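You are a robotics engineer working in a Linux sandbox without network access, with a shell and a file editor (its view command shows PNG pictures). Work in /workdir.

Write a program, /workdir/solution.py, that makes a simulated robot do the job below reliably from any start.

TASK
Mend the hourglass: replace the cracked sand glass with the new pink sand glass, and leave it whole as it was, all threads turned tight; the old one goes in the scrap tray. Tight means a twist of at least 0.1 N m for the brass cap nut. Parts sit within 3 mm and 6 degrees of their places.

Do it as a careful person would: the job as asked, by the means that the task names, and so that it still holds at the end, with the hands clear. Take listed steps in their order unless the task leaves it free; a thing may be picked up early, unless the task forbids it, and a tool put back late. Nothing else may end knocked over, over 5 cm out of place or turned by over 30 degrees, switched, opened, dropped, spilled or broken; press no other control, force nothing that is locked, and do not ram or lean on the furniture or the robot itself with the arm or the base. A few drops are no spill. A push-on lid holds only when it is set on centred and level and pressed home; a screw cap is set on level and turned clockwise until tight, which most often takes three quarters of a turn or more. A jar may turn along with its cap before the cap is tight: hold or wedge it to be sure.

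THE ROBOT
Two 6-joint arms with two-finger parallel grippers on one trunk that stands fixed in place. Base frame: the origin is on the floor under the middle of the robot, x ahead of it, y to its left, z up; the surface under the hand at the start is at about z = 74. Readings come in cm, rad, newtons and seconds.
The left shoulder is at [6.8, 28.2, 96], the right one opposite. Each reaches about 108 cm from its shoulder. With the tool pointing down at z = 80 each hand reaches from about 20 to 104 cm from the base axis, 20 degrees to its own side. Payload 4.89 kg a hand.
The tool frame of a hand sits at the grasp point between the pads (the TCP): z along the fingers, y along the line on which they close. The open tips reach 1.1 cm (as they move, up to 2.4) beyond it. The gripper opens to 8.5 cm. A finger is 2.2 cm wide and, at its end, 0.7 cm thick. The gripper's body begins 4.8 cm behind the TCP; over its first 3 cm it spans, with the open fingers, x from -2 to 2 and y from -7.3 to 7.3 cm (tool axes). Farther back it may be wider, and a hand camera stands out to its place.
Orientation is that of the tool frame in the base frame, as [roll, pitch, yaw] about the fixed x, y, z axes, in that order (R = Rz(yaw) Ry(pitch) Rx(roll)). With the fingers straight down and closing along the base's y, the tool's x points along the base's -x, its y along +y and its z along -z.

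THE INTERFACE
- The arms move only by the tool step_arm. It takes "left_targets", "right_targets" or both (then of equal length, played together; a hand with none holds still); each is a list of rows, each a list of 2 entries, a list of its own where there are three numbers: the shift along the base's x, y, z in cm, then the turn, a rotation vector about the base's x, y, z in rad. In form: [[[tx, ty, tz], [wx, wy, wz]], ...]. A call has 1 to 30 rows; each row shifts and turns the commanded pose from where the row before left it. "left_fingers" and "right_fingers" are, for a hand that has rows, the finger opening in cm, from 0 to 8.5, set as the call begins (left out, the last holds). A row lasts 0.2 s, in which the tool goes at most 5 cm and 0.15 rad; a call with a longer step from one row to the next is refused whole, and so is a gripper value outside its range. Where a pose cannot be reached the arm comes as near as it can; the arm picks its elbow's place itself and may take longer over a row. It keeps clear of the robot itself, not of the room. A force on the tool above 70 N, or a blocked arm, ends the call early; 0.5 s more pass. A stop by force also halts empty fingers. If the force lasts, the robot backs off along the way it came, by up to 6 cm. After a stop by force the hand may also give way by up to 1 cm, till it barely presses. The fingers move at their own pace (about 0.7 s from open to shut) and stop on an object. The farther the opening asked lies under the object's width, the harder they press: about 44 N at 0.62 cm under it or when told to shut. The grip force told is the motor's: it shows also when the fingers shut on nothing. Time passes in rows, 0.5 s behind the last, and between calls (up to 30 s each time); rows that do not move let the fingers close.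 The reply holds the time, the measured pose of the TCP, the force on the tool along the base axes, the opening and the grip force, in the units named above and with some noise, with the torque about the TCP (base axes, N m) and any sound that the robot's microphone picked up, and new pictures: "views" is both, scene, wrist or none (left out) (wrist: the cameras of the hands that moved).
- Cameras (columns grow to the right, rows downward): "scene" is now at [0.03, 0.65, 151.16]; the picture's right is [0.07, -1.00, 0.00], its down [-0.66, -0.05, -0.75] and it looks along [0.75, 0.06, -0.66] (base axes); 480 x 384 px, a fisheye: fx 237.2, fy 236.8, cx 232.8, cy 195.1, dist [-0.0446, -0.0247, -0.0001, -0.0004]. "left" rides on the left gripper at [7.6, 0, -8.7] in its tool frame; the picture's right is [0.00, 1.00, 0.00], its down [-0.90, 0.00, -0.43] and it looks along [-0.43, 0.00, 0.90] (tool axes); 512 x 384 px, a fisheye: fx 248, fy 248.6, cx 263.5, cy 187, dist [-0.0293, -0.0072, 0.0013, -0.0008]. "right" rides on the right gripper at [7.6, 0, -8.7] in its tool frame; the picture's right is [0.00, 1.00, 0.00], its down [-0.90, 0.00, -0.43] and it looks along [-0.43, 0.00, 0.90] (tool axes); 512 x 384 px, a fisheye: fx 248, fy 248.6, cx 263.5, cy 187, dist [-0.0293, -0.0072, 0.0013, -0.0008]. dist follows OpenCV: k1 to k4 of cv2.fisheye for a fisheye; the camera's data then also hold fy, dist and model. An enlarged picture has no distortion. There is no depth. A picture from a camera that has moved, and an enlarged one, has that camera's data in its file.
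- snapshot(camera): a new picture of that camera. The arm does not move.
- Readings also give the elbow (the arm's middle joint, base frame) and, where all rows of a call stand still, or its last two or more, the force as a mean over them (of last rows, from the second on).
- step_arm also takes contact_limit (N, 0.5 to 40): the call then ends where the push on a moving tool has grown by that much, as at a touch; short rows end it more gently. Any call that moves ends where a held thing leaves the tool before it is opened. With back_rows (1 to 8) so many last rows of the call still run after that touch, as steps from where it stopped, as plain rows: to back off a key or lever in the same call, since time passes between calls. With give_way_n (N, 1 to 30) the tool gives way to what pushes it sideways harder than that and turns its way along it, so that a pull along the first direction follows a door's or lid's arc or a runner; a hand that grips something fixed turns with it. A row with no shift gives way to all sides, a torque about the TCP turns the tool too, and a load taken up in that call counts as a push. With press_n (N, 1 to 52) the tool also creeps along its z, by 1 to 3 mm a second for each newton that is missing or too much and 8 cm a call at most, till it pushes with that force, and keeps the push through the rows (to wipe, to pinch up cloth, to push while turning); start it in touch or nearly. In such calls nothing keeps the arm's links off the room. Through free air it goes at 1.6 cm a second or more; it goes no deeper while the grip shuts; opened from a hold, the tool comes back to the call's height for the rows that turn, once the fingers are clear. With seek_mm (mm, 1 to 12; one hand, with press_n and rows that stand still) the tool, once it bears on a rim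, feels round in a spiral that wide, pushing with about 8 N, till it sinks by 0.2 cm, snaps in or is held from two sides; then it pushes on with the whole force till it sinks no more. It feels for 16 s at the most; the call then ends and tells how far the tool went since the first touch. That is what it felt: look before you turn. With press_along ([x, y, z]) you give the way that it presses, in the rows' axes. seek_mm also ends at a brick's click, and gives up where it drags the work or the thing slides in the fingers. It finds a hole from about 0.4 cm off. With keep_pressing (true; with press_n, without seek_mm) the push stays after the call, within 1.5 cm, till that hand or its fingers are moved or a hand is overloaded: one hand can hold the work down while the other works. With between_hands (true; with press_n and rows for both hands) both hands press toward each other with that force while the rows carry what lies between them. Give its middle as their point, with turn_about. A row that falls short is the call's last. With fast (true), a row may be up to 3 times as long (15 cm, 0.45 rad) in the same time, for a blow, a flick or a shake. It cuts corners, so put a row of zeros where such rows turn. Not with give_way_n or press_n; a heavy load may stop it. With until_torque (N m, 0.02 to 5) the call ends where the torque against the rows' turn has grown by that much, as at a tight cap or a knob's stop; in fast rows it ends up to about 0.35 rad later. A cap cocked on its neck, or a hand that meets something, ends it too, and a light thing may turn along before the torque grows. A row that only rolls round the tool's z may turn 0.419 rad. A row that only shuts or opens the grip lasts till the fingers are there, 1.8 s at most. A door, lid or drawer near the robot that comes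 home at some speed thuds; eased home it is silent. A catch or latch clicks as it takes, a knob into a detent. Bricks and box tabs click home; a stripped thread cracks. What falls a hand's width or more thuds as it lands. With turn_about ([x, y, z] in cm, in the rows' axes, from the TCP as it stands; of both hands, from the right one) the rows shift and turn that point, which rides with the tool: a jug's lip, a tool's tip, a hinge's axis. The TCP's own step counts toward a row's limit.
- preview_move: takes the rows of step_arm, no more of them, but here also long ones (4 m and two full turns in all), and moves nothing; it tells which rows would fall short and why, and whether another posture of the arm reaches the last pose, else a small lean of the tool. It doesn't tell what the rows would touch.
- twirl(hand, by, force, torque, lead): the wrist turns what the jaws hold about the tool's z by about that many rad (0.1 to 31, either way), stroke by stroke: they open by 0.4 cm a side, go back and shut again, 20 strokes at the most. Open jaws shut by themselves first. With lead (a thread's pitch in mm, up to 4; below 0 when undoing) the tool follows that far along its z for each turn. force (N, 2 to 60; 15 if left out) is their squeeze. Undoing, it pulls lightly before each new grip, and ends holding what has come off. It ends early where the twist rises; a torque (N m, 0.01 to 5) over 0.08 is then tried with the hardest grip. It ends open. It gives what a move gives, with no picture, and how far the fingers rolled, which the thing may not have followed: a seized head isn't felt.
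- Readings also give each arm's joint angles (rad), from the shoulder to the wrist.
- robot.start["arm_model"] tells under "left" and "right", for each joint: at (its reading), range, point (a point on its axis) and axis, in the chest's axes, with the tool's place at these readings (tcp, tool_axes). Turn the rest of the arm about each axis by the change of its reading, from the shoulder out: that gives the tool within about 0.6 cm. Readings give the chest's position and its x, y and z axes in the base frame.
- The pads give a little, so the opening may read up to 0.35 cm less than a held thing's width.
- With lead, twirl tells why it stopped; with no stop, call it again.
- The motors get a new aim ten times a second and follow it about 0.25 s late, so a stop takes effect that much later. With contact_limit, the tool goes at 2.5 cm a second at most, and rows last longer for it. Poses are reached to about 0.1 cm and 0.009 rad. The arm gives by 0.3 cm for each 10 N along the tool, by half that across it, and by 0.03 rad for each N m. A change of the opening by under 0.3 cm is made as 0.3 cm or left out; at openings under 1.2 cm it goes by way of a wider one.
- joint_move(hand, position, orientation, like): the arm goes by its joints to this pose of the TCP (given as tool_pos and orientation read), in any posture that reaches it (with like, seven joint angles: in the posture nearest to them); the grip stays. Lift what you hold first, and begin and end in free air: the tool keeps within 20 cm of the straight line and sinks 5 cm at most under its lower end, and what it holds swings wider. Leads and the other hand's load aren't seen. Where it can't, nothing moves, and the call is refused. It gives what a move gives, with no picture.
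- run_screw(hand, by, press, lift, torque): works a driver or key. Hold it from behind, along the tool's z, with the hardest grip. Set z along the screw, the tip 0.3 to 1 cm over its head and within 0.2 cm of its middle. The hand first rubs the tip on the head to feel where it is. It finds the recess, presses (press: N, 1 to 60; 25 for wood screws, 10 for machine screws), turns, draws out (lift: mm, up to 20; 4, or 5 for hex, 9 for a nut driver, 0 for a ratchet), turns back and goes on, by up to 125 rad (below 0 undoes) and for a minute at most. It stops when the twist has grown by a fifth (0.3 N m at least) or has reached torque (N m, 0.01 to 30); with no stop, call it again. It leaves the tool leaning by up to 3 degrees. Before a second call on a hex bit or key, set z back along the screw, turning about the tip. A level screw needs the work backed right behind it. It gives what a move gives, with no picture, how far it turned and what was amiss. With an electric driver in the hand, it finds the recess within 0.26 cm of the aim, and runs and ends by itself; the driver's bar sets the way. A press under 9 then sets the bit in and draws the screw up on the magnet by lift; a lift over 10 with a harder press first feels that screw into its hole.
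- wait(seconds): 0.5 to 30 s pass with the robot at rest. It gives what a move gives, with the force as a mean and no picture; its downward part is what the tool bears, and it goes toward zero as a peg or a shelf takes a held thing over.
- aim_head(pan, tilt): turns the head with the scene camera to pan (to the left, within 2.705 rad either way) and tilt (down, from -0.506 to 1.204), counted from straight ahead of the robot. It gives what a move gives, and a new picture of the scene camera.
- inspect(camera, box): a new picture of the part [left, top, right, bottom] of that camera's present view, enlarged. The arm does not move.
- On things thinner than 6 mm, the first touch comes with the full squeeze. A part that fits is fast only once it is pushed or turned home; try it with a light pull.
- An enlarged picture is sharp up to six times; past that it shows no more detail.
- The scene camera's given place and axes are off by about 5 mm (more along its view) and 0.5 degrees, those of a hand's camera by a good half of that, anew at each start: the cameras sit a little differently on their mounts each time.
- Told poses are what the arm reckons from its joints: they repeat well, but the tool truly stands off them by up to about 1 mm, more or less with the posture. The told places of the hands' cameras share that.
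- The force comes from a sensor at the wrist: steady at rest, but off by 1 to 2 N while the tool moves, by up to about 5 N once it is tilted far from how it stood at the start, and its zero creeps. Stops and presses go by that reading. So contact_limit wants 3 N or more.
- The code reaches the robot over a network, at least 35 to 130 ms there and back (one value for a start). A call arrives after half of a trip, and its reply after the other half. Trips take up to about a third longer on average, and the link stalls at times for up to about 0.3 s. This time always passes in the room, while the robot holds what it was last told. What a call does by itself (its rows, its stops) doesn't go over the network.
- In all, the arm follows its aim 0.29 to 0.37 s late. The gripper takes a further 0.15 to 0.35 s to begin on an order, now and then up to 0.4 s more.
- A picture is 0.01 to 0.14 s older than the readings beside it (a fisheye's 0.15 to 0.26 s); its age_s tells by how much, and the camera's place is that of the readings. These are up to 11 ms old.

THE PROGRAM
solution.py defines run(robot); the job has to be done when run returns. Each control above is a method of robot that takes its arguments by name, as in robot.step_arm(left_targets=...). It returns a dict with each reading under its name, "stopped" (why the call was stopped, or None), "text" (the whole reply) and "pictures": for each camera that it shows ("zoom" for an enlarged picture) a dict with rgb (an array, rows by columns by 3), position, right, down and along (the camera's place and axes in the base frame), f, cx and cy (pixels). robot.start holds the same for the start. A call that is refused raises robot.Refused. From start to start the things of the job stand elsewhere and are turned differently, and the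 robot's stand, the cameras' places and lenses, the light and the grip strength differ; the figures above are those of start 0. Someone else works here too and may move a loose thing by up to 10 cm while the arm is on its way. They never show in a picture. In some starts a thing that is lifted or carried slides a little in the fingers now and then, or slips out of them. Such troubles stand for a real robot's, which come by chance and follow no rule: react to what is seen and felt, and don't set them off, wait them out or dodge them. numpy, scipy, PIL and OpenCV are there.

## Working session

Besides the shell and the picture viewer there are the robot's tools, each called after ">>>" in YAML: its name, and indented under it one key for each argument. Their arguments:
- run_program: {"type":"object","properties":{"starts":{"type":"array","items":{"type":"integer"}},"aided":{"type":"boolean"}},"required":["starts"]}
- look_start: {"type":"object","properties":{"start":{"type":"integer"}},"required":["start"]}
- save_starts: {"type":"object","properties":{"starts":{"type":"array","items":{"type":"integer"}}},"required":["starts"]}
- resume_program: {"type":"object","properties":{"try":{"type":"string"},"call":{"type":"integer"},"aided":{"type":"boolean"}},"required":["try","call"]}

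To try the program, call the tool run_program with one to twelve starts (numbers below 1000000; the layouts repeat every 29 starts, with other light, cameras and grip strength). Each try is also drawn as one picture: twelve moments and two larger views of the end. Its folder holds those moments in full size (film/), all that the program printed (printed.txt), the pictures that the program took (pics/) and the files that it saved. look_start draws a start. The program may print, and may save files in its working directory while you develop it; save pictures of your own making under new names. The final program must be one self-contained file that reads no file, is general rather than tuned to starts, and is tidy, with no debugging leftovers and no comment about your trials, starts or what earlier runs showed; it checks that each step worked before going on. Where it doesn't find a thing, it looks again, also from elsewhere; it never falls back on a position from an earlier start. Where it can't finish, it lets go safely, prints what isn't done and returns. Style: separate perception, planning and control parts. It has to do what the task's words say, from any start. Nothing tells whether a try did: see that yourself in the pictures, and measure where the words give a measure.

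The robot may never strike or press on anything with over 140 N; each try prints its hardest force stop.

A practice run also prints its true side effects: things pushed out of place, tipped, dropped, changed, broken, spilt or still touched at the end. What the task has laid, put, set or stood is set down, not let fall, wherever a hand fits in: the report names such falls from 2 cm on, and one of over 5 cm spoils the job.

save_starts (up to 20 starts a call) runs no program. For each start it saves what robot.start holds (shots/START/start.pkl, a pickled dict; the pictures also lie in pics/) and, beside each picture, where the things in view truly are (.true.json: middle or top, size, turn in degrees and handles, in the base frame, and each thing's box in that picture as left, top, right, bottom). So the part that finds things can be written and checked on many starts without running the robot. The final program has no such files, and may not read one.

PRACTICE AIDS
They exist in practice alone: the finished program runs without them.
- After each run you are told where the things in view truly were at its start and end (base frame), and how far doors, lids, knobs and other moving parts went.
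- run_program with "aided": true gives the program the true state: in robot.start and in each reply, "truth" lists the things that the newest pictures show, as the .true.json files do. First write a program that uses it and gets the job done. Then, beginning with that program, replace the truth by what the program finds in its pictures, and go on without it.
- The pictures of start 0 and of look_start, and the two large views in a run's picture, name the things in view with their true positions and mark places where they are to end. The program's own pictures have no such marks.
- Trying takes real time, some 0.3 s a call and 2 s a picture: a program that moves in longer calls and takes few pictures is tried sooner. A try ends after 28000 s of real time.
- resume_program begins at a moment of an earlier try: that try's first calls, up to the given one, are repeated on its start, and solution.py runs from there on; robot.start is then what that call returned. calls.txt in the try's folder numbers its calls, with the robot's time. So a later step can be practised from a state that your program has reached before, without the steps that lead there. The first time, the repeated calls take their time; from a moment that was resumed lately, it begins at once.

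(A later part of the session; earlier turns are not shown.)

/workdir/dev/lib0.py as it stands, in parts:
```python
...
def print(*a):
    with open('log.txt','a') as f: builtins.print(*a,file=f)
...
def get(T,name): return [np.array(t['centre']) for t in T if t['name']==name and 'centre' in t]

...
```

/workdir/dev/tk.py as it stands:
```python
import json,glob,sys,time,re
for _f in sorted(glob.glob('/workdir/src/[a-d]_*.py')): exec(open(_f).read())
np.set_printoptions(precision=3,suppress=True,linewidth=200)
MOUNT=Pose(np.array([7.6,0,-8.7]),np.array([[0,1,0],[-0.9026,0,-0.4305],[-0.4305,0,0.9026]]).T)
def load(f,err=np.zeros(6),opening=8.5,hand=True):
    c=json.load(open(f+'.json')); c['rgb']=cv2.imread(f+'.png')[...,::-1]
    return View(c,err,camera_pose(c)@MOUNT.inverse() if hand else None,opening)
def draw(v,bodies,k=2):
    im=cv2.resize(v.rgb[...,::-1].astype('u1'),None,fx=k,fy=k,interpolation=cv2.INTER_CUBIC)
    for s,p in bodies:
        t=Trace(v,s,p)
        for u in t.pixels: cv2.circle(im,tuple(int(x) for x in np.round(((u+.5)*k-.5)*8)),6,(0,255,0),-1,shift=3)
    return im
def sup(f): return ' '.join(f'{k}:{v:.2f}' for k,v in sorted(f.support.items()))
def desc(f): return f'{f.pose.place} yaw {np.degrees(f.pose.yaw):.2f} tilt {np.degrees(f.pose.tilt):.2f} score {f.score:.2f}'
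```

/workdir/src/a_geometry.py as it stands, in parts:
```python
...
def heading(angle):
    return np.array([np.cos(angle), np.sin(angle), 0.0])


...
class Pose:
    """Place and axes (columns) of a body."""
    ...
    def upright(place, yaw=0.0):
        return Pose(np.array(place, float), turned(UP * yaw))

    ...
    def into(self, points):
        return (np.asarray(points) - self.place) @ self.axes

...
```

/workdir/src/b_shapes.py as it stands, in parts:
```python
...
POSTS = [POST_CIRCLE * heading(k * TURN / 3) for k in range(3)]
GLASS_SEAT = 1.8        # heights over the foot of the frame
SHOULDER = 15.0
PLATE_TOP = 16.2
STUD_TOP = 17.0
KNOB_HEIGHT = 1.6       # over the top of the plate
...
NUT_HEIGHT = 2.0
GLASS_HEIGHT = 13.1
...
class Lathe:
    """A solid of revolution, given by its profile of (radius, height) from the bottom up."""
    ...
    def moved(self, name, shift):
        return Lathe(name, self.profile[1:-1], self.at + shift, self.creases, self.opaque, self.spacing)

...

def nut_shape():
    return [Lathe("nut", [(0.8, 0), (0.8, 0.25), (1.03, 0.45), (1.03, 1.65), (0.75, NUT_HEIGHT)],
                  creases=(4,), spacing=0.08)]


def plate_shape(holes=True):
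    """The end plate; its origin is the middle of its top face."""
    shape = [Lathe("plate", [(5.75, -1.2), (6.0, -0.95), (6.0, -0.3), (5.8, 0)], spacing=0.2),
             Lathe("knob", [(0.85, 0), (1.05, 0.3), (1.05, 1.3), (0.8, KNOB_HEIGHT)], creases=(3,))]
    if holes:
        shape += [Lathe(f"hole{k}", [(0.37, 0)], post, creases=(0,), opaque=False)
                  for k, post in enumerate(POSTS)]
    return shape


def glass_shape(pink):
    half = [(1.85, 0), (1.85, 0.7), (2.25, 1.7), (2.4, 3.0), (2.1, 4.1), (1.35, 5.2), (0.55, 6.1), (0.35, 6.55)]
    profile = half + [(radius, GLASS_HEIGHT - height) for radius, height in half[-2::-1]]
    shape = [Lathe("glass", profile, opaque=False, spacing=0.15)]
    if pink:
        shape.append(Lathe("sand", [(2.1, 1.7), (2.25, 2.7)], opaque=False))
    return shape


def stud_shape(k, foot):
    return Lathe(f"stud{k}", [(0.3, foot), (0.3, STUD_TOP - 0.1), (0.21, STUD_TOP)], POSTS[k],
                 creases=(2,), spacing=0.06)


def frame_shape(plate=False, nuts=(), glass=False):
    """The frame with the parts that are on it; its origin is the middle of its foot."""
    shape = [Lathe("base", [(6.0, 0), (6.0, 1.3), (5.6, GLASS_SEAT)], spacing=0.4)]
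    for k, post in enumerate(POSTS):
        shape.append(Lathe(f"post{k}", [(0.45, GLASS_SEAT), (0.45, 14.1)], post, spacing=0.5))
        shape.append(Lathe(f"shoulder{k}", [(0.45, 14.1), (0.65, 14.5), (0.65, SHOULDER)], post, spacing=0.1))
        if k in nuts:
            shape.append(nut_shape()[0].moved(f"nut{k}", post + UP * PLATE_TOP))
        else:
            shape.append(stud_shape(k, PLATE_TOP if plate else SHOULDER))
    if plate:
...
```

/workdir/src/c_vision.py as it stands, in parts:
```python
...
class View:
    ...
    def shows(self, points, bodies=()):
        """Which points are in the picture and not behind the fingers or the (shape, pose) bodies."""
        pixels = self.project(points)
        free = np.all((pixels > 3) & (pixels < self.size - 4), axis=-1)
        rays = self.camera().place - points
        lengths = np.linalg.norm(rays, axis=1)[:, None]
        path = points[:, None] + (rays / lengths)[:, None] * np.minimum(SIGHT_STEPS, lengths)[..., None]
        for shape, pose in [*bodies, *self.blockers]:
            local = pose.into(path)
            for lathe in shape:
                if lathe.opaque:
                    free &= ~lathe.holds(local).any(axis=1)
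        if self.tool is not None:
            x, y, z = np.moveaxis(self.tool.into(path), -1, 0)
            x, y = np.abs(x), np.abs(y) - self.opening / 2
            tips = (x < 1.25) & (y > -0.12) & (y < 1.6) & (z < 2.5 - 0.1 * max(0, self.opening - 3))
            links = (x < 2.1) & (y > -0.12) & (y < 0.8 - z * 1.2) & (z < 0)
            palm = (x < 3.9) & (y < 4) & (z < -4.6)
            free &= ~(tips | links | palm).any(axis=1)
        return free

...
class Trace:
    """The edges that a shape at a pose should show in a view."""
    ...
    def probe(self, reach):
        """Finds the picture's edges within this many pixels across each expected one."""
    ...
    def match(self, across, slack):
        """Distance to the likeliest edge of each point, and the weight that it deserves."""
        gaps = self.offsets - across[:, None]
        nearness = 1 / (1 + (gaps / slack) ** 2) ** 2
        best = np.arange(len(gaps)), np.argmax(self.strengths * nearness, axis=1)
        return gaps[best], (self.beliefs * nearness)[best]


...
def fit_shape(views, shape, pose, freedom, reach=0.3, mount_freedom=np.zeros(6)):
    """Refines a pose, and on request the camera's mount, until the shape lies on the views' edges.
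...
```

View /workdir/tmp/a.png

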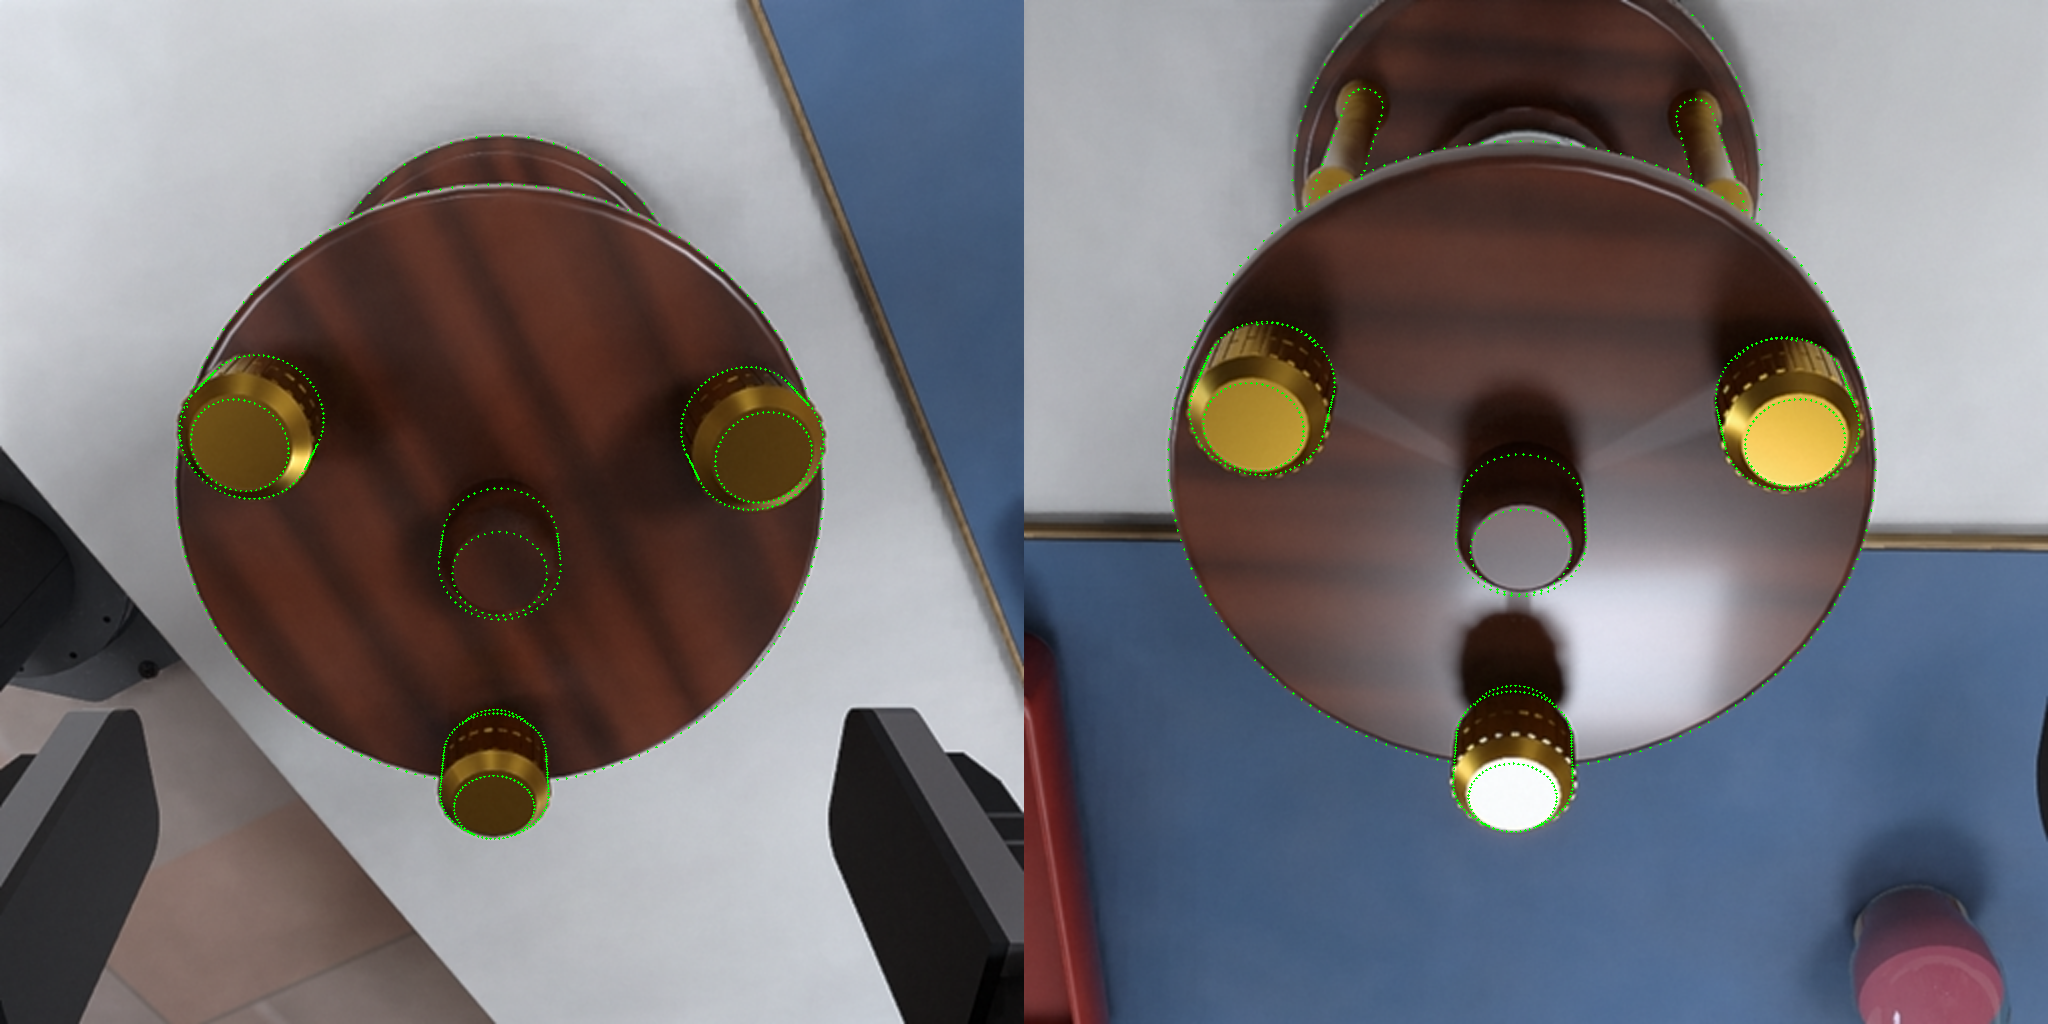

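```bash
cd /workdir; grep -n "zoom left" -B1 -A1 runs/010_start4/log.txt | grep -v "^--" | cut -c1-330 | sed -n 14,40p; cat > dev/t2.py <<'E'
exec(open('/workdir/dev/tk.py').read())
P='runs/010_start4/pics/'
err=np.array([0.22,0,0.05,0.002,0,0.005])
out=[]
v=load(P+'096_zoom',err); f=fit_shape([v],nut_shape(),Pose.upright([63.1,19.1,74]),[1,1,.05,0,0,0],.4); print(desc(f))
out.append(draw(v,[(nut_shape(),f.pose)],3)[450:1100,450:1100])
v=load(P+'086_zoom',err,2.05); p=Pose.upright(v.tool.place-[0,0,2.55]); f=fit_shape([v],nut_shape(),p,[.3,.3,.3,.03,.03,0],.3); print(desc(f),v.tool.into(f.pose.place))
out.append(draw(v,[(nut_shape(),f.pose)],3)[500:1150,400:1050])
v=load(P+'224_zoom',err); f=fit_shape([v],plate_shape(),Pose.upright([66.1,-10,75.9],-.03),[1,1,.05,.005,.005,.1],.4); print(desc(f),sup(f))
out.append(draw(v,[(plate_shape(),f.pose)],3)[500:1150,600:1250])
cv2.imwrite('tmp/a.png',np.hstack(out))
E
python3 dev/t2.py
```

```text
28:[32] zoom left [189, 136, 339, 286] 3.10 times; it has an f, cx and cy of it
29-     T frame [67.1, 7.0, 82.5] -92.0 0 | pink [93.2, 19.8, 81.2] -91.0 0 | plate [67.1, 7.0, 90.0] -92.0 0 | nut [71.8, 6.9, 91.2] -92.0 0 | nut [64.9, 11.1, 91.2] -92.0 0 | nut [64.6, 3.0, 91.2] -92.0 0 | cracked [67.1, 7.0, 82.3] -92.0 0
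62-[65] roll t=122.9 p=[64.63, 2.97, 96.03] tilt=[2. 3.] yaw=3.049 F=[-0.2, 0.0, -0.8] Mz=-0.02 w=2.07 g=14.0 
63:[66] zoom left [203, 169, 323, 289] 3.91 times; it has an f, cx and cy of it
64-     T frame [67.1, 7.0, 82.5] -92.0 0 | pink [93.2, 19.8, 81.2] -91.0 0 | plate [67.1, 7.0, 90.0] -92.0 0 | nut [71.8, 6.9, 91.2] -92.0 0 | nut [64.9, 11.1, 91.2] -92.0 0 | nut [64.6, 3.0, 94.4] -149.0 0 | cracked [67.1, 7.0, 82.3] -92.0 0
71-[73] grip t=134.6 p=[63.13, 18.98, 81.61] tilt=[0. 4.] yaw=3.04 F=[0.3, -0.3, -0.4] Mz=-0.02 w=8.47 g=0.0 
72:[74] zoom left [203, 137, 323, 257] 4.05 times; it has an f, cx and cy of it
73-     T frame [67.1, 7.0, 82.5] -92.0 0 | pink [93.2, 19.8, 81.2] -91.0 0 | plate [67.1, 7.0, 90.0] -92.0 0 | nut [63.2, 19.0, 75.0] -149.0 0 | cracked [67.1, 7.0, 82.3] -92.0 0
76-[77] grip t=139.6 p=[67.09, 6.97, 97.17] tilt=[-5.  4.] yaw=-3.14 F=[-0.3, -0.1, -0.1] Mz=-0.01 w=8.47 g=0.0 
77:[78] zoom left [153, 79, 373, 299] 1.97 times; it has an f, cx and cy of it
78-     T frame [67.1, 7.0, 82.5] -92.0 0 | pink [93.2, 19.8, 81.2] -91.0 0 | plate [67.1, 7.0, 90.0] -92.0 0 | nut [71.8, 6.9, 91.2] -92.0 0 | nut [64.9, 11.1, 91.2] -92.0 0 | nut [63.2, 19.0, 75.0] -149.0 0 | cracked [67.1, 7.0, 82.3] -92.0 0
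110-[111] roll t=219.2 p=[71.86, 6.96, 95.97] tilt=[ 5. -4.] yaw=3.134 F=[0.2, -0.1, -0.6] Mz=-0.01 w=2.04 g=11.7 
111:[112] zoom left [203, 169, 323, 289] 3.91 times; it has an f, cx and cy of it
112-     T frame [67.2, 7.0, 82.5] -91.0 0 | pink [93.2, 19.8, 81.2] -91.0 0 | plate [67.2, 7.0, 90.0] -91.0 0 | nut [71.9, 7.0, 94.4] -163.0 0 | nut [64.9, 11.1, 91.2] -91.0 0 | nut [63.2, 19.0, 75.0] -149.0 0 | cracked [67.2, 7.0, 82.3] -91.0 0
119-[119] grip t=231.1 p=[63.13, 24.98, 81.58] tilt=[ 5. -4.] yaw=3.128 F=[-0.2, 0.0, -0.7] Mz=-0.03 w=8.47 g=0.0 
120:[120] zoom left [204, 137, 324, 257] 4.05 times; it has an f, cx and cy of it
121-     T frame [67.2, 7.0, 82.5] -91.0 0 | pink [93.2, 19.8, 81.2] -91.0 0 | plate [67.2, 7.0, 90.0] -91.0 0 | nut [63.2, 25.0, 75.0] -163.0 0 | nut [63.2, 19.0, 75.0] -149.0 0 | cracked [67.2, 7.0, 82.3] -91.0 0
124-[123] grip t=236.5 p=[67.05, 7.0, 97.17] tilt=[-2. -2.] yaw=-3.138 F=[-0.1, 0.2, -0.3] Mz=-0.01 w=8.47 g=0.0 
125:[124] zoom left [153, 79, 373, 299] 1.97 times; it has an f, cx and cy of it
126-     T frame [67.2, 7.0, 82.5] -91.0 0 | pink [93.2, 19.8, 81.2] -91.0 0 | plate [67.2, 7.0, 90.0] -91.0 0 | nut [63.2, 25.0, 75.0] -163.0 0 | nut [64.9, 11.1, 91.2] -91.0 0 | nut [63.2, 19.0, 75.0] -149.0 0 | cracked [67.2, 7.0, 82.3] -91.0 0
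158-[157] roll t=313.8 p=[64.9, 11.07, 95.96] tilt=[-4.  4.] yaw=-3.116 F=[0.0, -0.3, -0.8] Mz=-0.02 w=2.01 g=13.4 
159:[158] zoom left [203, 169, 323, 289] 3.91 times; it has an f, cx and cy of it
160-     T frame [67.0, 7.3, 82.5] -91.0 0 | pink [93.2, 19.8, 81.2] -91.0 0 | plate [67.0, 7.2, 90.0] -91.0 0 | nut [63.2, 25.0, 75.0] -163.0 0 | nut [65.1, 11.1, 94.4] 165.0 0 | nut [63.2, 19.0, 75.0] -149.0 0 | cracked [67.0, 7.3, 82.3] -91.0 0
167-[165] grip t=325.5 p=[63.12, 31.02, 81.63] tilt=[-4.  5.] yaw=-3.125 F=[0.2, -0.4, -0.6] Mz=0.0 w=8.53 g=0.1 
168:[166] zoom left [202, 137, 322, 257] 4.05 times; it has an f, cx and cy of it
169-     T frame [67.0, 7.3, 82.5] -91.0 0 | pink [93.2, 19.8, 81.2] -91.0 0 | plate [67.0, 7.2, 90.0] -91.0 0 | nut [63.2, 25.0, 75.0] -163.0 0 | nut [63.4, 31.0, 75.0] 164.0 0 | nut [63.2, 19.0, 75.0] -149.0 0 | cracked [67.0, 7.3, 82.3] -91.0 0
172-[169] grip t=331.3 p=[67.14, 6.97, 97.18] tilt=[ 4. -6.] yaw=-3.14 F=[0.0, 0.0, -0.2] Mz=-0.02 w=8.53 g=0.0 
[63.128 19.06  74.014] yaw 0.00 tilt 0.00 score 0.42
[64.457  3.056 93.517] yaw 0.00 tilt 0.40 score 0.39 [0.025 0.005 2.383]
[66.056 -9.969 75.91 ] yaw -1.71 tilt 0.06 score 0.63 knob:0.40 plate:0.76
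```

View /workdir/tmp/a.png

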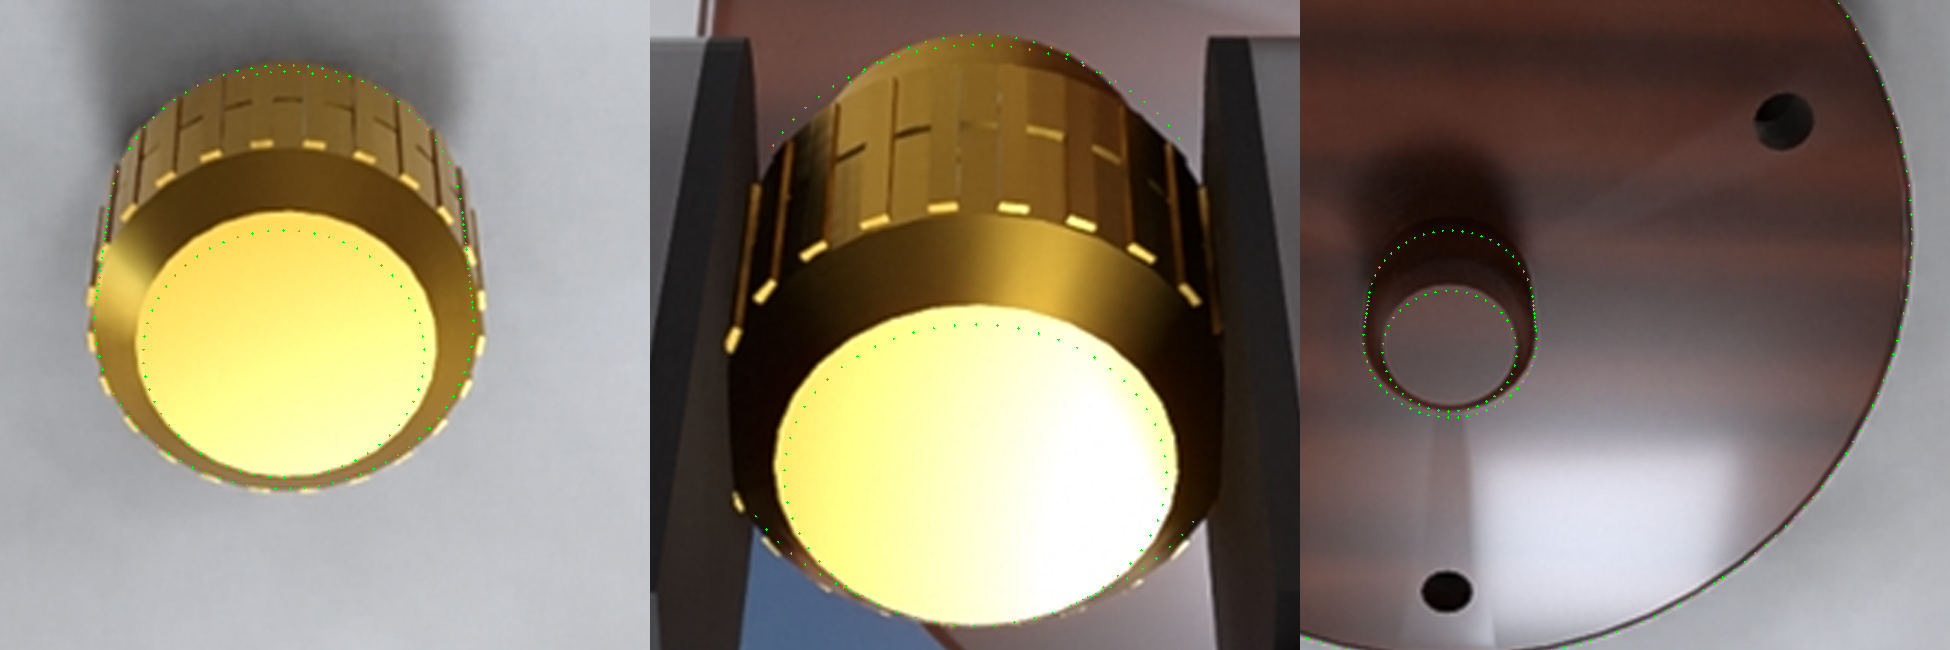

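```bash
cd /workdir; cat > dev/t3.py <<'E'
exec(open('/workdir/dev/tk.py').read())
P='runs/010_start4/pics/'
err=np.array([0.22,0,0.05,0.002,0,0.005])
q=dict(ntop=.8,nr=1.04,nz1=1.65,nz0=.55,ncol=.8,pr=5.98,pz0=-.95,pz1=-.3,ptop=5.8,pbot=5.75,kr=1.0,kz0=.3,kz1=1.3,ktop=.82,kh=1.6,hole=.36,br=6.0,bz=1.3,btop=5.6,post=.5,sh=.65,shz=14.6,st=.3,stop=.21,stz=16.9,pc=4.7,sth=17.0,bz0=0.05)
def nut(q,at=(0,0,0),n='nut'): return Lathe(n,[(q['ncol'],0),(q['ncol'],.3),(q['nr'],q['nz0']),(q['nr'],q['nz1']),(q['ntop'],2)],at,creases=(4,),spacing=.08)
def posts(q): return [q['pc']*heading(k*TURN/3) for k in range(3)]
def plate(q,z=0,holes=True):
    s=[Lathe('plate',[(q['pbot'],-1.2),(q['pr'],q['pz0']),(q['pr'],q['pz1']),(q['ptop'],0)],(0,0,z),spacing=.2),Lathe('knob',[(.8,0),(q['kr'],q['kz0']),(q['kr'],q['kz1']),(q['ktop'],q['kh'])],(0,0,z),creases=(3,))]
    if holes: s+=[Lathe('hole',[(q['hole'],-.01),(q['hole'],0)],p,creases=(1,),opaque=False) for p in posts(q)]
    return s
def frame(q,pl,nuts):
    s=[Lathe('base',[(q['br'],q['bz0']),(q['br'],q['bz']),(q['btop'],1.8)],spacing=.4)]
    for k,p in enumerate(posts(q)):
        s+=[Lathe('post',[(q['post'],1.8),(q['post'],14.1)],p,spacing=.5),Lathe('sh',[(q['post'],14.1),(q['sh'],q['shz']),(q['sh'],15)],p,spacing=.1)]
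        s+=[nut(q,p+UP*16.2)] if k in nuts else [Lathe('stud',[(q['st'],16.2 if pl else 15),(q['st'],q['stz']),(q['stop'],q['sth'])],p,creases=(2,),spacing=.06)]
    return s+(plate(q,16.2,False) if pl else [])
F=[.5,.5,.03,.002,.002,.1]
D=[]
def add(names,fn,pose,fr,op=8.5): D.append([[load(P+n+'_zoom',err,op) for n in names],fn,pose,fr])
add(['029','033','037','041'],lambda q:frame(q,1,(0,1,2)),Pose.upright([66.98,7.11,74.03],-.03),F)
add(['009'],lambda q:frame(q,1,(0,1,2)),Pose.upright([86.9,7.0,74.73],-.03),F)
add(['208'],lambda q:frame(q,1,()),Pose.upright([66.9,7.35,74.03],-.02),F)
add(['312'],lambda q:frame(q,1,()),Pose.upright([66.9,7.35,74.03],-.02),F)
add(['228','231','235','238'],lambda q:frame(q,0,()),Pose.upright([66.9,7.35,74.03],-.02),F)
add(['289'],lambda q:frame(q,0,()),Pose.upright([66.9,7.35,74.03],-.02),F)
add(['224'],lambda q:plate(q),Pose.upright([66.06,-9.97,75.93],-.03),F)
for n,p in (('096',[63.13,19.06,74.02]),('151',[63.13,25.06,74.02]),('203',[63.3,31.06,74.02])): add([n],lambda q:[nut(q)],Pose.upright(p),[.5,.5,.02,0,0,0])
for n in ('086','142','195'):
    add([n],lambda q:[nut(q)],None,[.3,.3,.1,.005,.005,0],2.05); D[-1][2]=Pose.upright(D[-1][0][0].tool.place-[0,0,2.55])
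def refit(r):
    for d in D:
        f=fit_shape(d[0],d[1](q),d[2],d[3],r); d[2]=Pose.upright(np.r_[f.pose.place[:2],f.pose.place[2]],f.pose.yaw) if d[3][3]<.003 else f.pose
        print(desc(f),sup(f))
def score(q,names):
    W=[]
    for vs,fn,p,_ in D:
        sh=fn(q)
        if not any(l.name in names for l in sh): continue
        for v in vs:
            sub=[l for l in sh if l.name in names]; v.blockers=[([l for l in sh if l.name not in names and l.name in('plate','nut')],p)]
            t=Trace(v,sub,p); v.blockers=[]
            if len(t.points): t.probe(5); W.append(t.match(np.zeros(len(t.points)),1.5)[1])
    return np.concatenate(W).mean()
G=dict(nut='ntop nr nz1 nz0 ncol',plate='pr pz0 pz1 ptop pbot',knob='kr kz0 kz1 ktop kh',hole='hole',base='br bz btop bz0',post='post',sh='sh shz',stud='st stop stz sth')
refit(.4)
for it in range(3):
    for g,ks in G.items():
        best=score(q,[g])
        for k in ks.split():
            for st in (.04,.015):
                for sg in (1,-1):
                    for _ in range(4):
                        q2=dict(q); q2[k]=round(q2[k]+sg*st,3); s=score(q2,[g])
                        if s>best+1e-3: best,q=s,q2
                        else: break
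    print(q)
    import io,contextlib
    with contextlib.redirect_stdout(io.StringIO()): refit(.1)
refit(.1)
E
time python3 dev/t3.py
```

```text
[66.985  7.089 74.044] yaw -1.77 tilt 0.07 score 0.51 base:0.64 knob:0.41 nut:0.49 plate:0.63 post:0.20
[86.98   6.958 74.723] yaw -0.77 tilt 0.02 score 0.44 base:0.13 knob:0.06 nut:0.45 plate:0.56 post:0.14
[66.866  7.313 74.045] yaw -0.87 tilt 0.05 score 0.55 base:0.69 knob:0.50 plate:0.70 stud:0.42
[66.923  7.386 74.051] yaw -1.62 tilt 0.02 score 0.54 base:0.83 knob:0.51 plate:0.75 stud:0.32
[66.889  7.361 73.97 ] yaw -1.13 tilt 0.03 score 0.46 base:0.39 post:0.19 sh:0.56 stud:0.57
[66.809  7.363 74.007] yaw -1.37 tilt 0.02 score 0.37 base:0.24 post:0.22 sh:0.43 stud:0.46
[66.015 -9.965 75.94 ] yaw -1.28 tilt 0.02 score 0.56 hole:0.46 knob:0.48 plate:0.66
[63.071 19.08  74.019] yaw 0.00 tilt 0.00 score 0.60 nut:0.60
[63.05  25.053 74.019] yaw 0.00 tilt 0.00 score 0.59 nut:0.59
[63.291 31.126 74.019] yaw 0.00 tilt 0.00 score 0.57 nut:0.57
[64.557  3.044 93.354] yaw 0.00 tilt 0.01 score 0.69 nut:0.69
[71.828  7.049 93.366] yaw -0.00 tilt 0.02 score 0.66 nut:0.66
[65.065 11.174 93.339] yaw -0.00 tilt 0.05 score 0.66 nut:0.66
{'ntop': 0.8, 'nr': 1.055, 'nz1': 1.705, 'nz0': 0.63, 'ncol': 0.8, 'pr': 5.98, 'pz0': -0.91, 'pz1': -0.245, 'ptop': 5.815, 'pbot': 5.75, 'kr': 1.025, 'kz0': 0.3, 'kz1': 1.245, 'ktop': 0.835, 'kh': 1.585, 'hole': 0.375, 'br': 5.96, 'bz': 1.11, 'btop': 5.52, 'post': 0.435, 'sh': 0.635, 'shz': 14.495, 'st': 0.285, 'stop': 0.195, 'stz': 16.83, 'pc': 4.7, 'sth': 16.96, 'bz0': 0.05}
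{'ntop': 0.8, 'nr': 1.055, 'nz1': 1.72, 'nz0': 0.645, 'ncol': 0.8, 'pr': 5.98, 'pz0': -0.83, 'pz1': -0.245, 'ptop': 5.83, 'pbot': 5.75, 'kr': 1.04, 'kz0': 0.34, 'kz1': 1.23, 'ktop': 0.835, 'kh': 1.6, 'hole': 0.39, 'br': 5.975, 'bz': 1.03, 'btop': 5.49, 'post': 0.435, 'sh': 0.635, 'shz': 14.495, 'st': 0.285, 'stop': 0.195, 'stz': 16.845, 'pc': 4.7, 'sth': 16.96, 'bz0': 0.225}
{'ntop': 0.8, 'nr': 1.055, 'nz1': 1.72, 'nz0': 0.645, 'ncol': 0.8, 'pr': 5.98, 'pz0': -0.79, 'pz1': -0.245, 'ptop': 5.83, 'pbot': 5.735, 'kr': 1.04, 'kz0': 0.34, 'kz1': 1.245, 'ktop': 0.835, 'kh': 1.6, 'hole': 0.39, 'br': 5.975, 'bz': 1.03, 'btop': 5.49, 'post': 0.435, 'sh': 0.635, 'shz': 14.495, 'st': 0.285, 'stop': 0.195, 'stz': 16.845, 'pc': 4.7, 'sth': 16.96, 'bz0': 0.225}
[66.983  7.094 74.017] yaw -1.76 tilt 0.08 score 0.59 base:0.74 knob:0.51 nut:0.57 plate:0.69 post:0.31
[86.948  6.972 74.657] yaw -0.77 tilt 0.05 score 0.62 base:0.65 knob:0.02 nut:0.59 plate:0.71 post:0.63
[66.851  7.31  74.038] yaw -0.94 tilt 0.02 score 0.63 base:0.72 knob:0.66 plate:0.79 stud:0.45
[66.904  7.391 74.037] yaw -1.04 tilt 0.02 score 0.59 base:0.78 knob:0.65 plate:0.78 stud:0.35
[66.889  7.375 73.972] yaw -1.09 tilt 0.07 score 0.56 base:0.64 post:0.36 sh:0.65 stud:0.59
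[66.846  7.346 73.973] yaw -1.18 tilt 0.02 score 0.54 base:0.63 post:0.47 sh:0.53 stud:0.55
[66.018 -9.97  75.922] yaw -1.12 tilt 0.01 score 0.69 hole:0.55 knob:0.64 plate:0.77
[63.07  19.081 74.014] yaw 0.00 tilt 0.00 score 0.77 nut:0.77
[63.047 25.056 74.019] yaw 0.00 tilt 0.00 score 0.76 nut:0.76
[63.285 31.128 74.023] yaw 0.00 tilt 0.00 score 0.73 nut:0.73
[64.552  3.044 93.363] yaw 0.00 tilt 0.05 score 0.81 nut:0.81
[71.814  7.05  93.389] yaw -0.00 tilt 0.11 score 0.78 nut:0.78
[65.059 11.175 93.353] yaw -0.00 tilt 0.23 score 0.80 nut:0.80
real	0m22.521s
user	0m22.234s
sys	0m0.423s
```

```bash
cd /workdir; python3 - <<'E'
s=open('src/b_shapes.py').read()
a=s.index('def nut_shape'); 
s=s[:a]+'''def nut_shape():
    """A cap nut; its origin is the middle of its open end."""
    return [Lathe("nut", [(0.8, 0), (0.8, 0.35), (1.05, 0.63), (1.05, 1.72), (0.8, NUT_HEIGHT)],
                  creases=(4,), spacing=0.08)]


def plate_shape(holes=True):
    """The end plate; its origin is the middle of its top face."""
    shape = [Lathe("plate", [(5.74, -1.2), (5.98, -0.8), (5.98, -0.25), (5.83, 0)], spacing=0.2),
             Lathe("knob", [(0.8, 0), (1.04, 0.34), (1.04, 1.24), (0.83, KNOB_HEIGHT)], creases=(3,))]
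    if holes:
        shape += [Lathe(f"hole{k}", [(0.39, -0.01), (0.39, 0)], post, creases=(1,), opaque=False, spacing=0.07)
                  for k, post in enumerate(POSTS)]
    return shape


def glass_shape(pink):
    """A sand glass; its origin is the middle of the end that holds the sand."""
    half = [(1.85, 0), (1.85, 0.7), (2.25, 1.7), (2.4, 3.0), (2.1, 4.1), (1.35, 5.2), (0.55, 6.1), (0.35, 6.55)]
    profile = half + [(radius, GLASS_HEIGHT - height) for radius, height in half[-2::-1]]
    shape = [Lathe("glass", profile, opaque=False, spacing=0.15)]
    if pink:
        shape.append(Lathe("sand", [(2.1, 1.7), (2.25, 2.7)], opaque=False))
    return shape


def frame_shape(plate=False, nuts=()):
    """The frame with the parts that are on it; its origin is the middle of its foot."""
    shape = [Lathe("base", [(5.98, 0.22), (5.98, 1.05), (5.5, GLASS_SEAT)], spacing=0.35)]
    stud = [(0.285, PLATE_TOP if plate else SHOULDER), (0.285, STUD_TOP - 0.14), (0.2, STUD_TOP - 0.02)]
    for k, post in enumerate(POSTS):
        shape.append(Lathe(f"post{k}", [(0.44, GLASS_SEAT), (0.44, 14.1)], post, spacing=0.5))
        shape.append(Lathe(f"shoulder{k}", [(0.44, 14.1), (0.635, 14.5), (0.635, SHOULDER)], post, spacing=0.1))
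        shape.append(nut_shape()[0].moved(f"nut{k}", post + UP * PLATE_TOP) if k in nuts else
                     Lathe(f"stud{k}", stud, post, creases=(2,), spacing=0.06))
    if plate:
        shape += [lathe.moved(lathe.name, UP * PLATE_TOP) for lathe in plate_shape(holes=False)]
    return shape
'''
open('src/b_shapes.py','w').write(s)
E
cat > dev/t4.py <<'E'
exec(open('/workdir/dev/tk.py').read())
P='runs/010_start4/pics/'
err=np.array([0.22,0,0.05,0.002,0,0.005])
H=[(1.85, 0), (1.85, 0.7),(2.1,1.3), (2.3, 2.1), (2.4, 3.0), (2.25,3.7),(2.0, 4.3), (1.35, 5.2), (0.6, 6.0), (0.35, 6.55)]
q={f'r{i}':r for i,(r,z) in enumerate(H)}; q.update(s0=1.75,s1=2.05,s2=2.25,sz=2.7,h=13.1)
def glass(q,pink):
    half=[(q[f'r{i}'],z) for i,(r,z) in enumerate(H)]
    s=[Lathe('glass',half+[(r,q['h']-z) for r,z in half[-2::-1]],opaque=False,spacing=.15)]
    if pink: s.append(Lathe('sand',[(q['s1'],1.7),(q['s2'],q['sz'])],opaque=False))
    return s
D=[]
F=[.5,.5,.03,.002,.002,0]
D.append([[load(P+n+'_zoom',err) for n in ('267','270')],1,Pose.upright([93.1,19.85,74.7]),F])
v=load(P+'277_zoom',err,4.8); D.append([[v],1,Pose.upright([93.1,19.85,76.7]),[.5,.5,.3,.02,.02,0]])
v=load(P+'282_zoom',err,4.8); D.append([[v],1,Pose.upright(v.tool.out([0,0,1.1])-UP*10.1),[.5,.5,.3,.02,.02,0]])
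v=load(P+'251_zoom',np.zeros(6),4.8); D.append([[v],0,Pose.upright(v.tool.out([0,0,1.1])-UP*10.1),[.5,.5,.3,.02,.02,0]])
v=load('runs/005_start0/pics/016_zoom'); D.append([[v],1,Pose.upright([88.6,19.1,74.7]),[.4,.4,.4,.01,.01,0]])
v=load('runs/005_start0/pics/020_zoom'); D.append([[v],1,Pose.upright([88.6,19.1,74.7]),[.4,.4,.4,.01,.01,0]])
def refit(r,pr=True):
    for d in D:
        f=fit_shape(d[0],glass(q,d[1]),d[2],d[3],r); d[2]=Pose.upright(f.pose.place) if d[3][3]<.003 else f.pose
        if pr: print(desc(f),sup(f))
def score(q,name):
    W=[]
    for vs,pk,p,_ in D:
        sub=[l for l in glass(q,pk) if l.name==name]
        for v in vs if sub else []:
            t=Trace(v,sub,p); t.probe(5); W.append(t.match(np.zeros(len(t.points)),1.5)[1])
    return np.concatenate(W).mean()
refit(.5)
for it in range(4):
    for g,ks in (('glass',[k for k in q if k[0] in 'rh']),('sand',['s1','s2','sz'])):
        best=score(q,g)
        for k in ks:
            for st in (.1,.04,.015):
                for sg in (1,-1):
                    for _ in range(3):
                        q2=dict(q); q2[k]=round(q2[k]+sg*st,3); s=score(q2,g)
                        if s>best+1e-3: best,q=s,q2
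                        else: break
    refit(.2,it==3)
print(q)
ims=[draw(d[0][0],[(glass(q,d[1]),d[2])])[:,250:800] for d in D if d is not D[2]][:4]
cv2.imwrite('tmp/a.png',np.hstack(ims))
E
python3 dev/t4.py
```

```text
[92.94  19.913 74.703] yaw -0.00 tilt 0.02 score 0.31 glass:0.34 sand:0.21
[93.075 19.855 76.729] yaw 0.00 tilt 0.36 score 0.30 glass:0.38 sand:0.14
[66.843  7.281 92.281] yaw -0.00 tilt 0.50 score 0.36 glass:0.44 sand:0.21
[66.963  7.199 91.974] yaw 0.00 tilt 0.15 score 0.43 glass:0.43
[88.751 19.222 74.466] yaw -0.00 tilt 0.25 score 0.34 glass:0.49 sand:0.03
[88.387 19.299 74.82 ] yaw 0.00 tilt 0.10 score 0.38 glass:0.31 sand:0.58
[92.964 19.912 74.706] yaw 0.00 tilt 0.02 score 0.39 glass:0.37 sand:0.42
[93.221 19.909 76.489] yaw 0.00 tilt 0.88 score 0.50 glass:0.47 sand:0.56
[66.83   7.271 92.315] yaw -0.00 tilt 0.78 score 0.52 glass:0.49 sand:0.56
[66.958  7.215 91.931] yaw -0.00 tilt 0.27 score 0.48 glass:0.48
[88.758 19.219 74.465] yaw -0.00 tilt 0.29 score 0.41 glass:0.51 sand:0.22
[88.31  19.369 75.022] yaw -0.00 tilt 0.41 score 0.34 glass:0.32 sand:0.39
{'r0': 1.835, 'r1': 1.965, 'r2': 2.1, 'r3': 2.3, 'r4': 2.4, 'r5': 2.235, 'r6': 2.0, 'r7': 1.365, 'r8': 0.6, 'r9': 0.375, 's0': 1.75, 's1': 2.225, 's2': 2.39, 'sz': 2.86, 'h': 13.1}
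```

View /workdir/tmp/a.png

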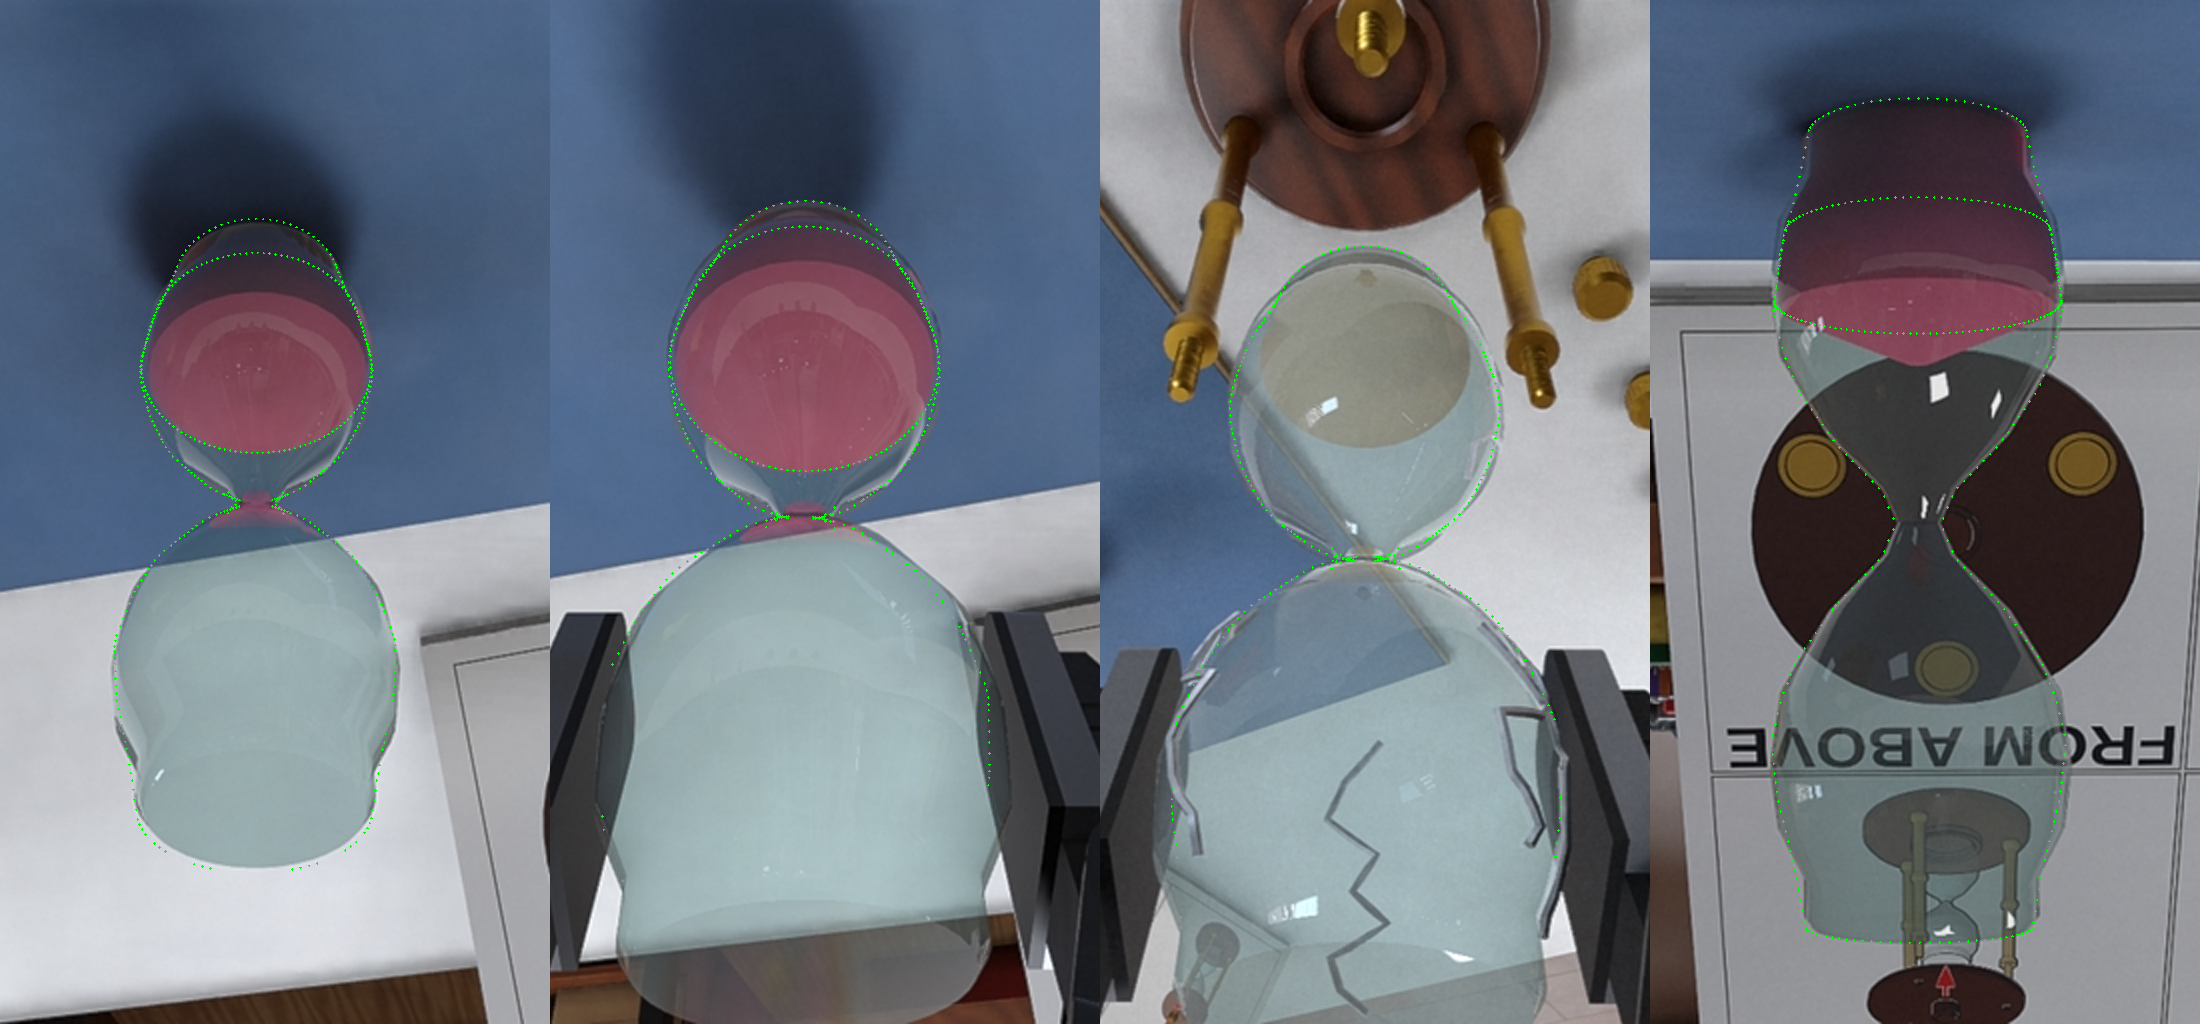

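```bash
cd /workdir; python3 - <<'E'
s=open('src/c_vision.py').read()
s=s.replace("palm = (x < 3.9) & (y < 4) & (z < -4.6)","palm = (x < 2.1) & (y < 4) & (z < -4.6)")
open('src/c_vision.py','w').write(s)
s=open('dev/t4.py').read()
a=s.index("H=["); b=s.index("D=[]")
s=s[:a]+'''H=[(1.85, 0), (1.85, 1.0),(2.35, 2.3), (2.42, 3.0), (2.25,4.0), (1.5, 5.0), (0.6, 6.0), (0.37, 6.55)]
q={f'r{i}':r for i,(r,z) in enumerate(H)}; q.update({f'z{i}':z for i,(r,z) in list(enumerate(H))[1:-1]}); q.update(s2=2.27,sz=2.75,o2=1.95,oz=1.7,h=13.1)
def glass(q,pink):
    half=[(q[f'r{i}'],q.get(f'z{i}',z)) for i,(r,z) in enumerate(H)]
    s=[Lathe('glass',half+[(r,q['h']-z) for r,z in half[-2::-1]],creases=(2*len(H)-2,),opaque=False,spacing=.15)]
    r,z=(q['s2'],q['sz']) if pink else (q['o2'],q['oz'])
    s.append(Lathe('sand' if pink else 'old',[(r,z-.01),(r,z)],creases=(1,),opaque=False))
    return s
'''+s[b:]
s=s.replace("k[0] in 'rh']),('sand',['s1','s2','sz']))","k[0] in 'rzh']),('sand',['s2','sz']),('old',['o2','oz']))").replace("t=Trace(v,sub,p); t.probe(5); W.append(t.match(np.zeros(len(t.points)),1.5)[1])","t=Trace(v,sub,p); t.probe(12); W.append(t.match(np.zeros(len(t.points)),SL)[1])").replace("for it in range(4):","for it,SL in enumerate((4,3,2,1.5,1.5,1.5)):").replace("it==3","it==5")
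s=s.replace("def refit","D.append([[load(P+'262_zoom')],0,Pose.upright([87.1,-13.2,75.1]),[.8,.8,.1,.002,.002,0]])\nD.append([[load(P+'293_zoom',err)],1,Pose.upright([66.9,7.35,75.8]),F])\ndef refit")
s=s.replace("if d is not D[2]][:4]","if d is not D[2]]; ims=ims[:3]+ims[-2:]; ims=[i[:,50:500] for i in ims]")
open('dev/t4.py','w').write(s)
E
grep -n "zoom right" -A1 runs/010_start4/log.txt | grep cracked | tail -1 | cut -c1-300; python3 dev/t4.py
```

```text
225-     T frame [67.0, 7.3, 82.5] -91.0 0 | pink [93.2, 19.8, 81.2] -91.0 0 | plate [66.1, -10.0, 75.7] -91.0 0 | nut [63.2, 25.0, 75.0] -163.0 0 | nut [63.4, 31.0, 75.0] 164.0 0 | nut [63.2, 19.0, 75.0] -149.0 0 | cracked [87.9, -13.1, 81.6] -131.0 0
[93.174 19.871 74.715] yaw 0.00 tilt 0.04 score 0.40 glass:0.21 sand:0.80
[93.224 19.891 76.782] yaw 0.00 tilt 0.60 score 0.42 glass:0.23 sand:0.79
[66.877  7.268 92.358] yaw 0.00 tilt 0.71 score 0.33 glass:0.41 sand:0.23
[66.736  6.886 92.147] yaw -0.01 tilt 1.50 score 0.36 glass:0.42 old:0.25
[88.491 19.19  74.742] yaw -0.00 tilt 0.11 score 0.34 glass:0.20 sand:0.56
[88.503 19.269 74.61 ] yaw 0.00 tilt 0.07 score 0.47 glass:0.29 sand:0.86
[ 87.528 -13.196  75.135] yaw 0.00 tilt 0.03 score 0.38 glass:0.27 old:0.68
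[66.782  7.279 75.801] yaw 0.00 tilt 0.02 score 0.46 glass:0.40 sand:0.61
[93.143 19.879 74.736] yaw -0.00 tilt 0.02 score 0.45 glass:0.28 sand:0.82
[93.203 19.88  76.781] yaw 0.00 tilt 0.72 score 0.46 glass:0.27 sand:0.81
[66.866  7.371 92.618] yaw 0.01 tilt 1.91 score 0.48 glass:0.52 sand:0.42
[66.752  6.912 92.131] yaw -0.01 tilt 1.63 score 0.39 glass:0.37 old:0.44
[89.147 19.265 74.533] yaw 0.00 tilt 0.66 score 0.47 glass:0.41 sand:0.56
[88.408 19.295 74.677] yaw 0.00 tilt 0.70 score 0.49 glass:0.33 sand:0.85
[ 87.534 -13.203  75.208] yaw 0.00 tilt 0.03 score 0.44 glass:0.32 old:0.75
[66.804  7.278 75.78 ] yaw 0.00 tilt 0.02 score 0.62 glass:0.64 sand:0.58
{'r0': 1.85, 'r1': 1.965, 'r2': 2.395, 'r3': 2.42, 'r4': 2.15, 'r5': 1.485, 'r6': 0.655, 'r7': 0.17, 'z1': 0.9, 'z2': 2.085, 'z3': 2.9, 'z4': 4.0, 'z5': 5.0, 'z6': 6.0, 's2': 2.27, 'sz': 2.78, 'o2': 1.94, 'oz': 1.595, 'h': 13.1}
```

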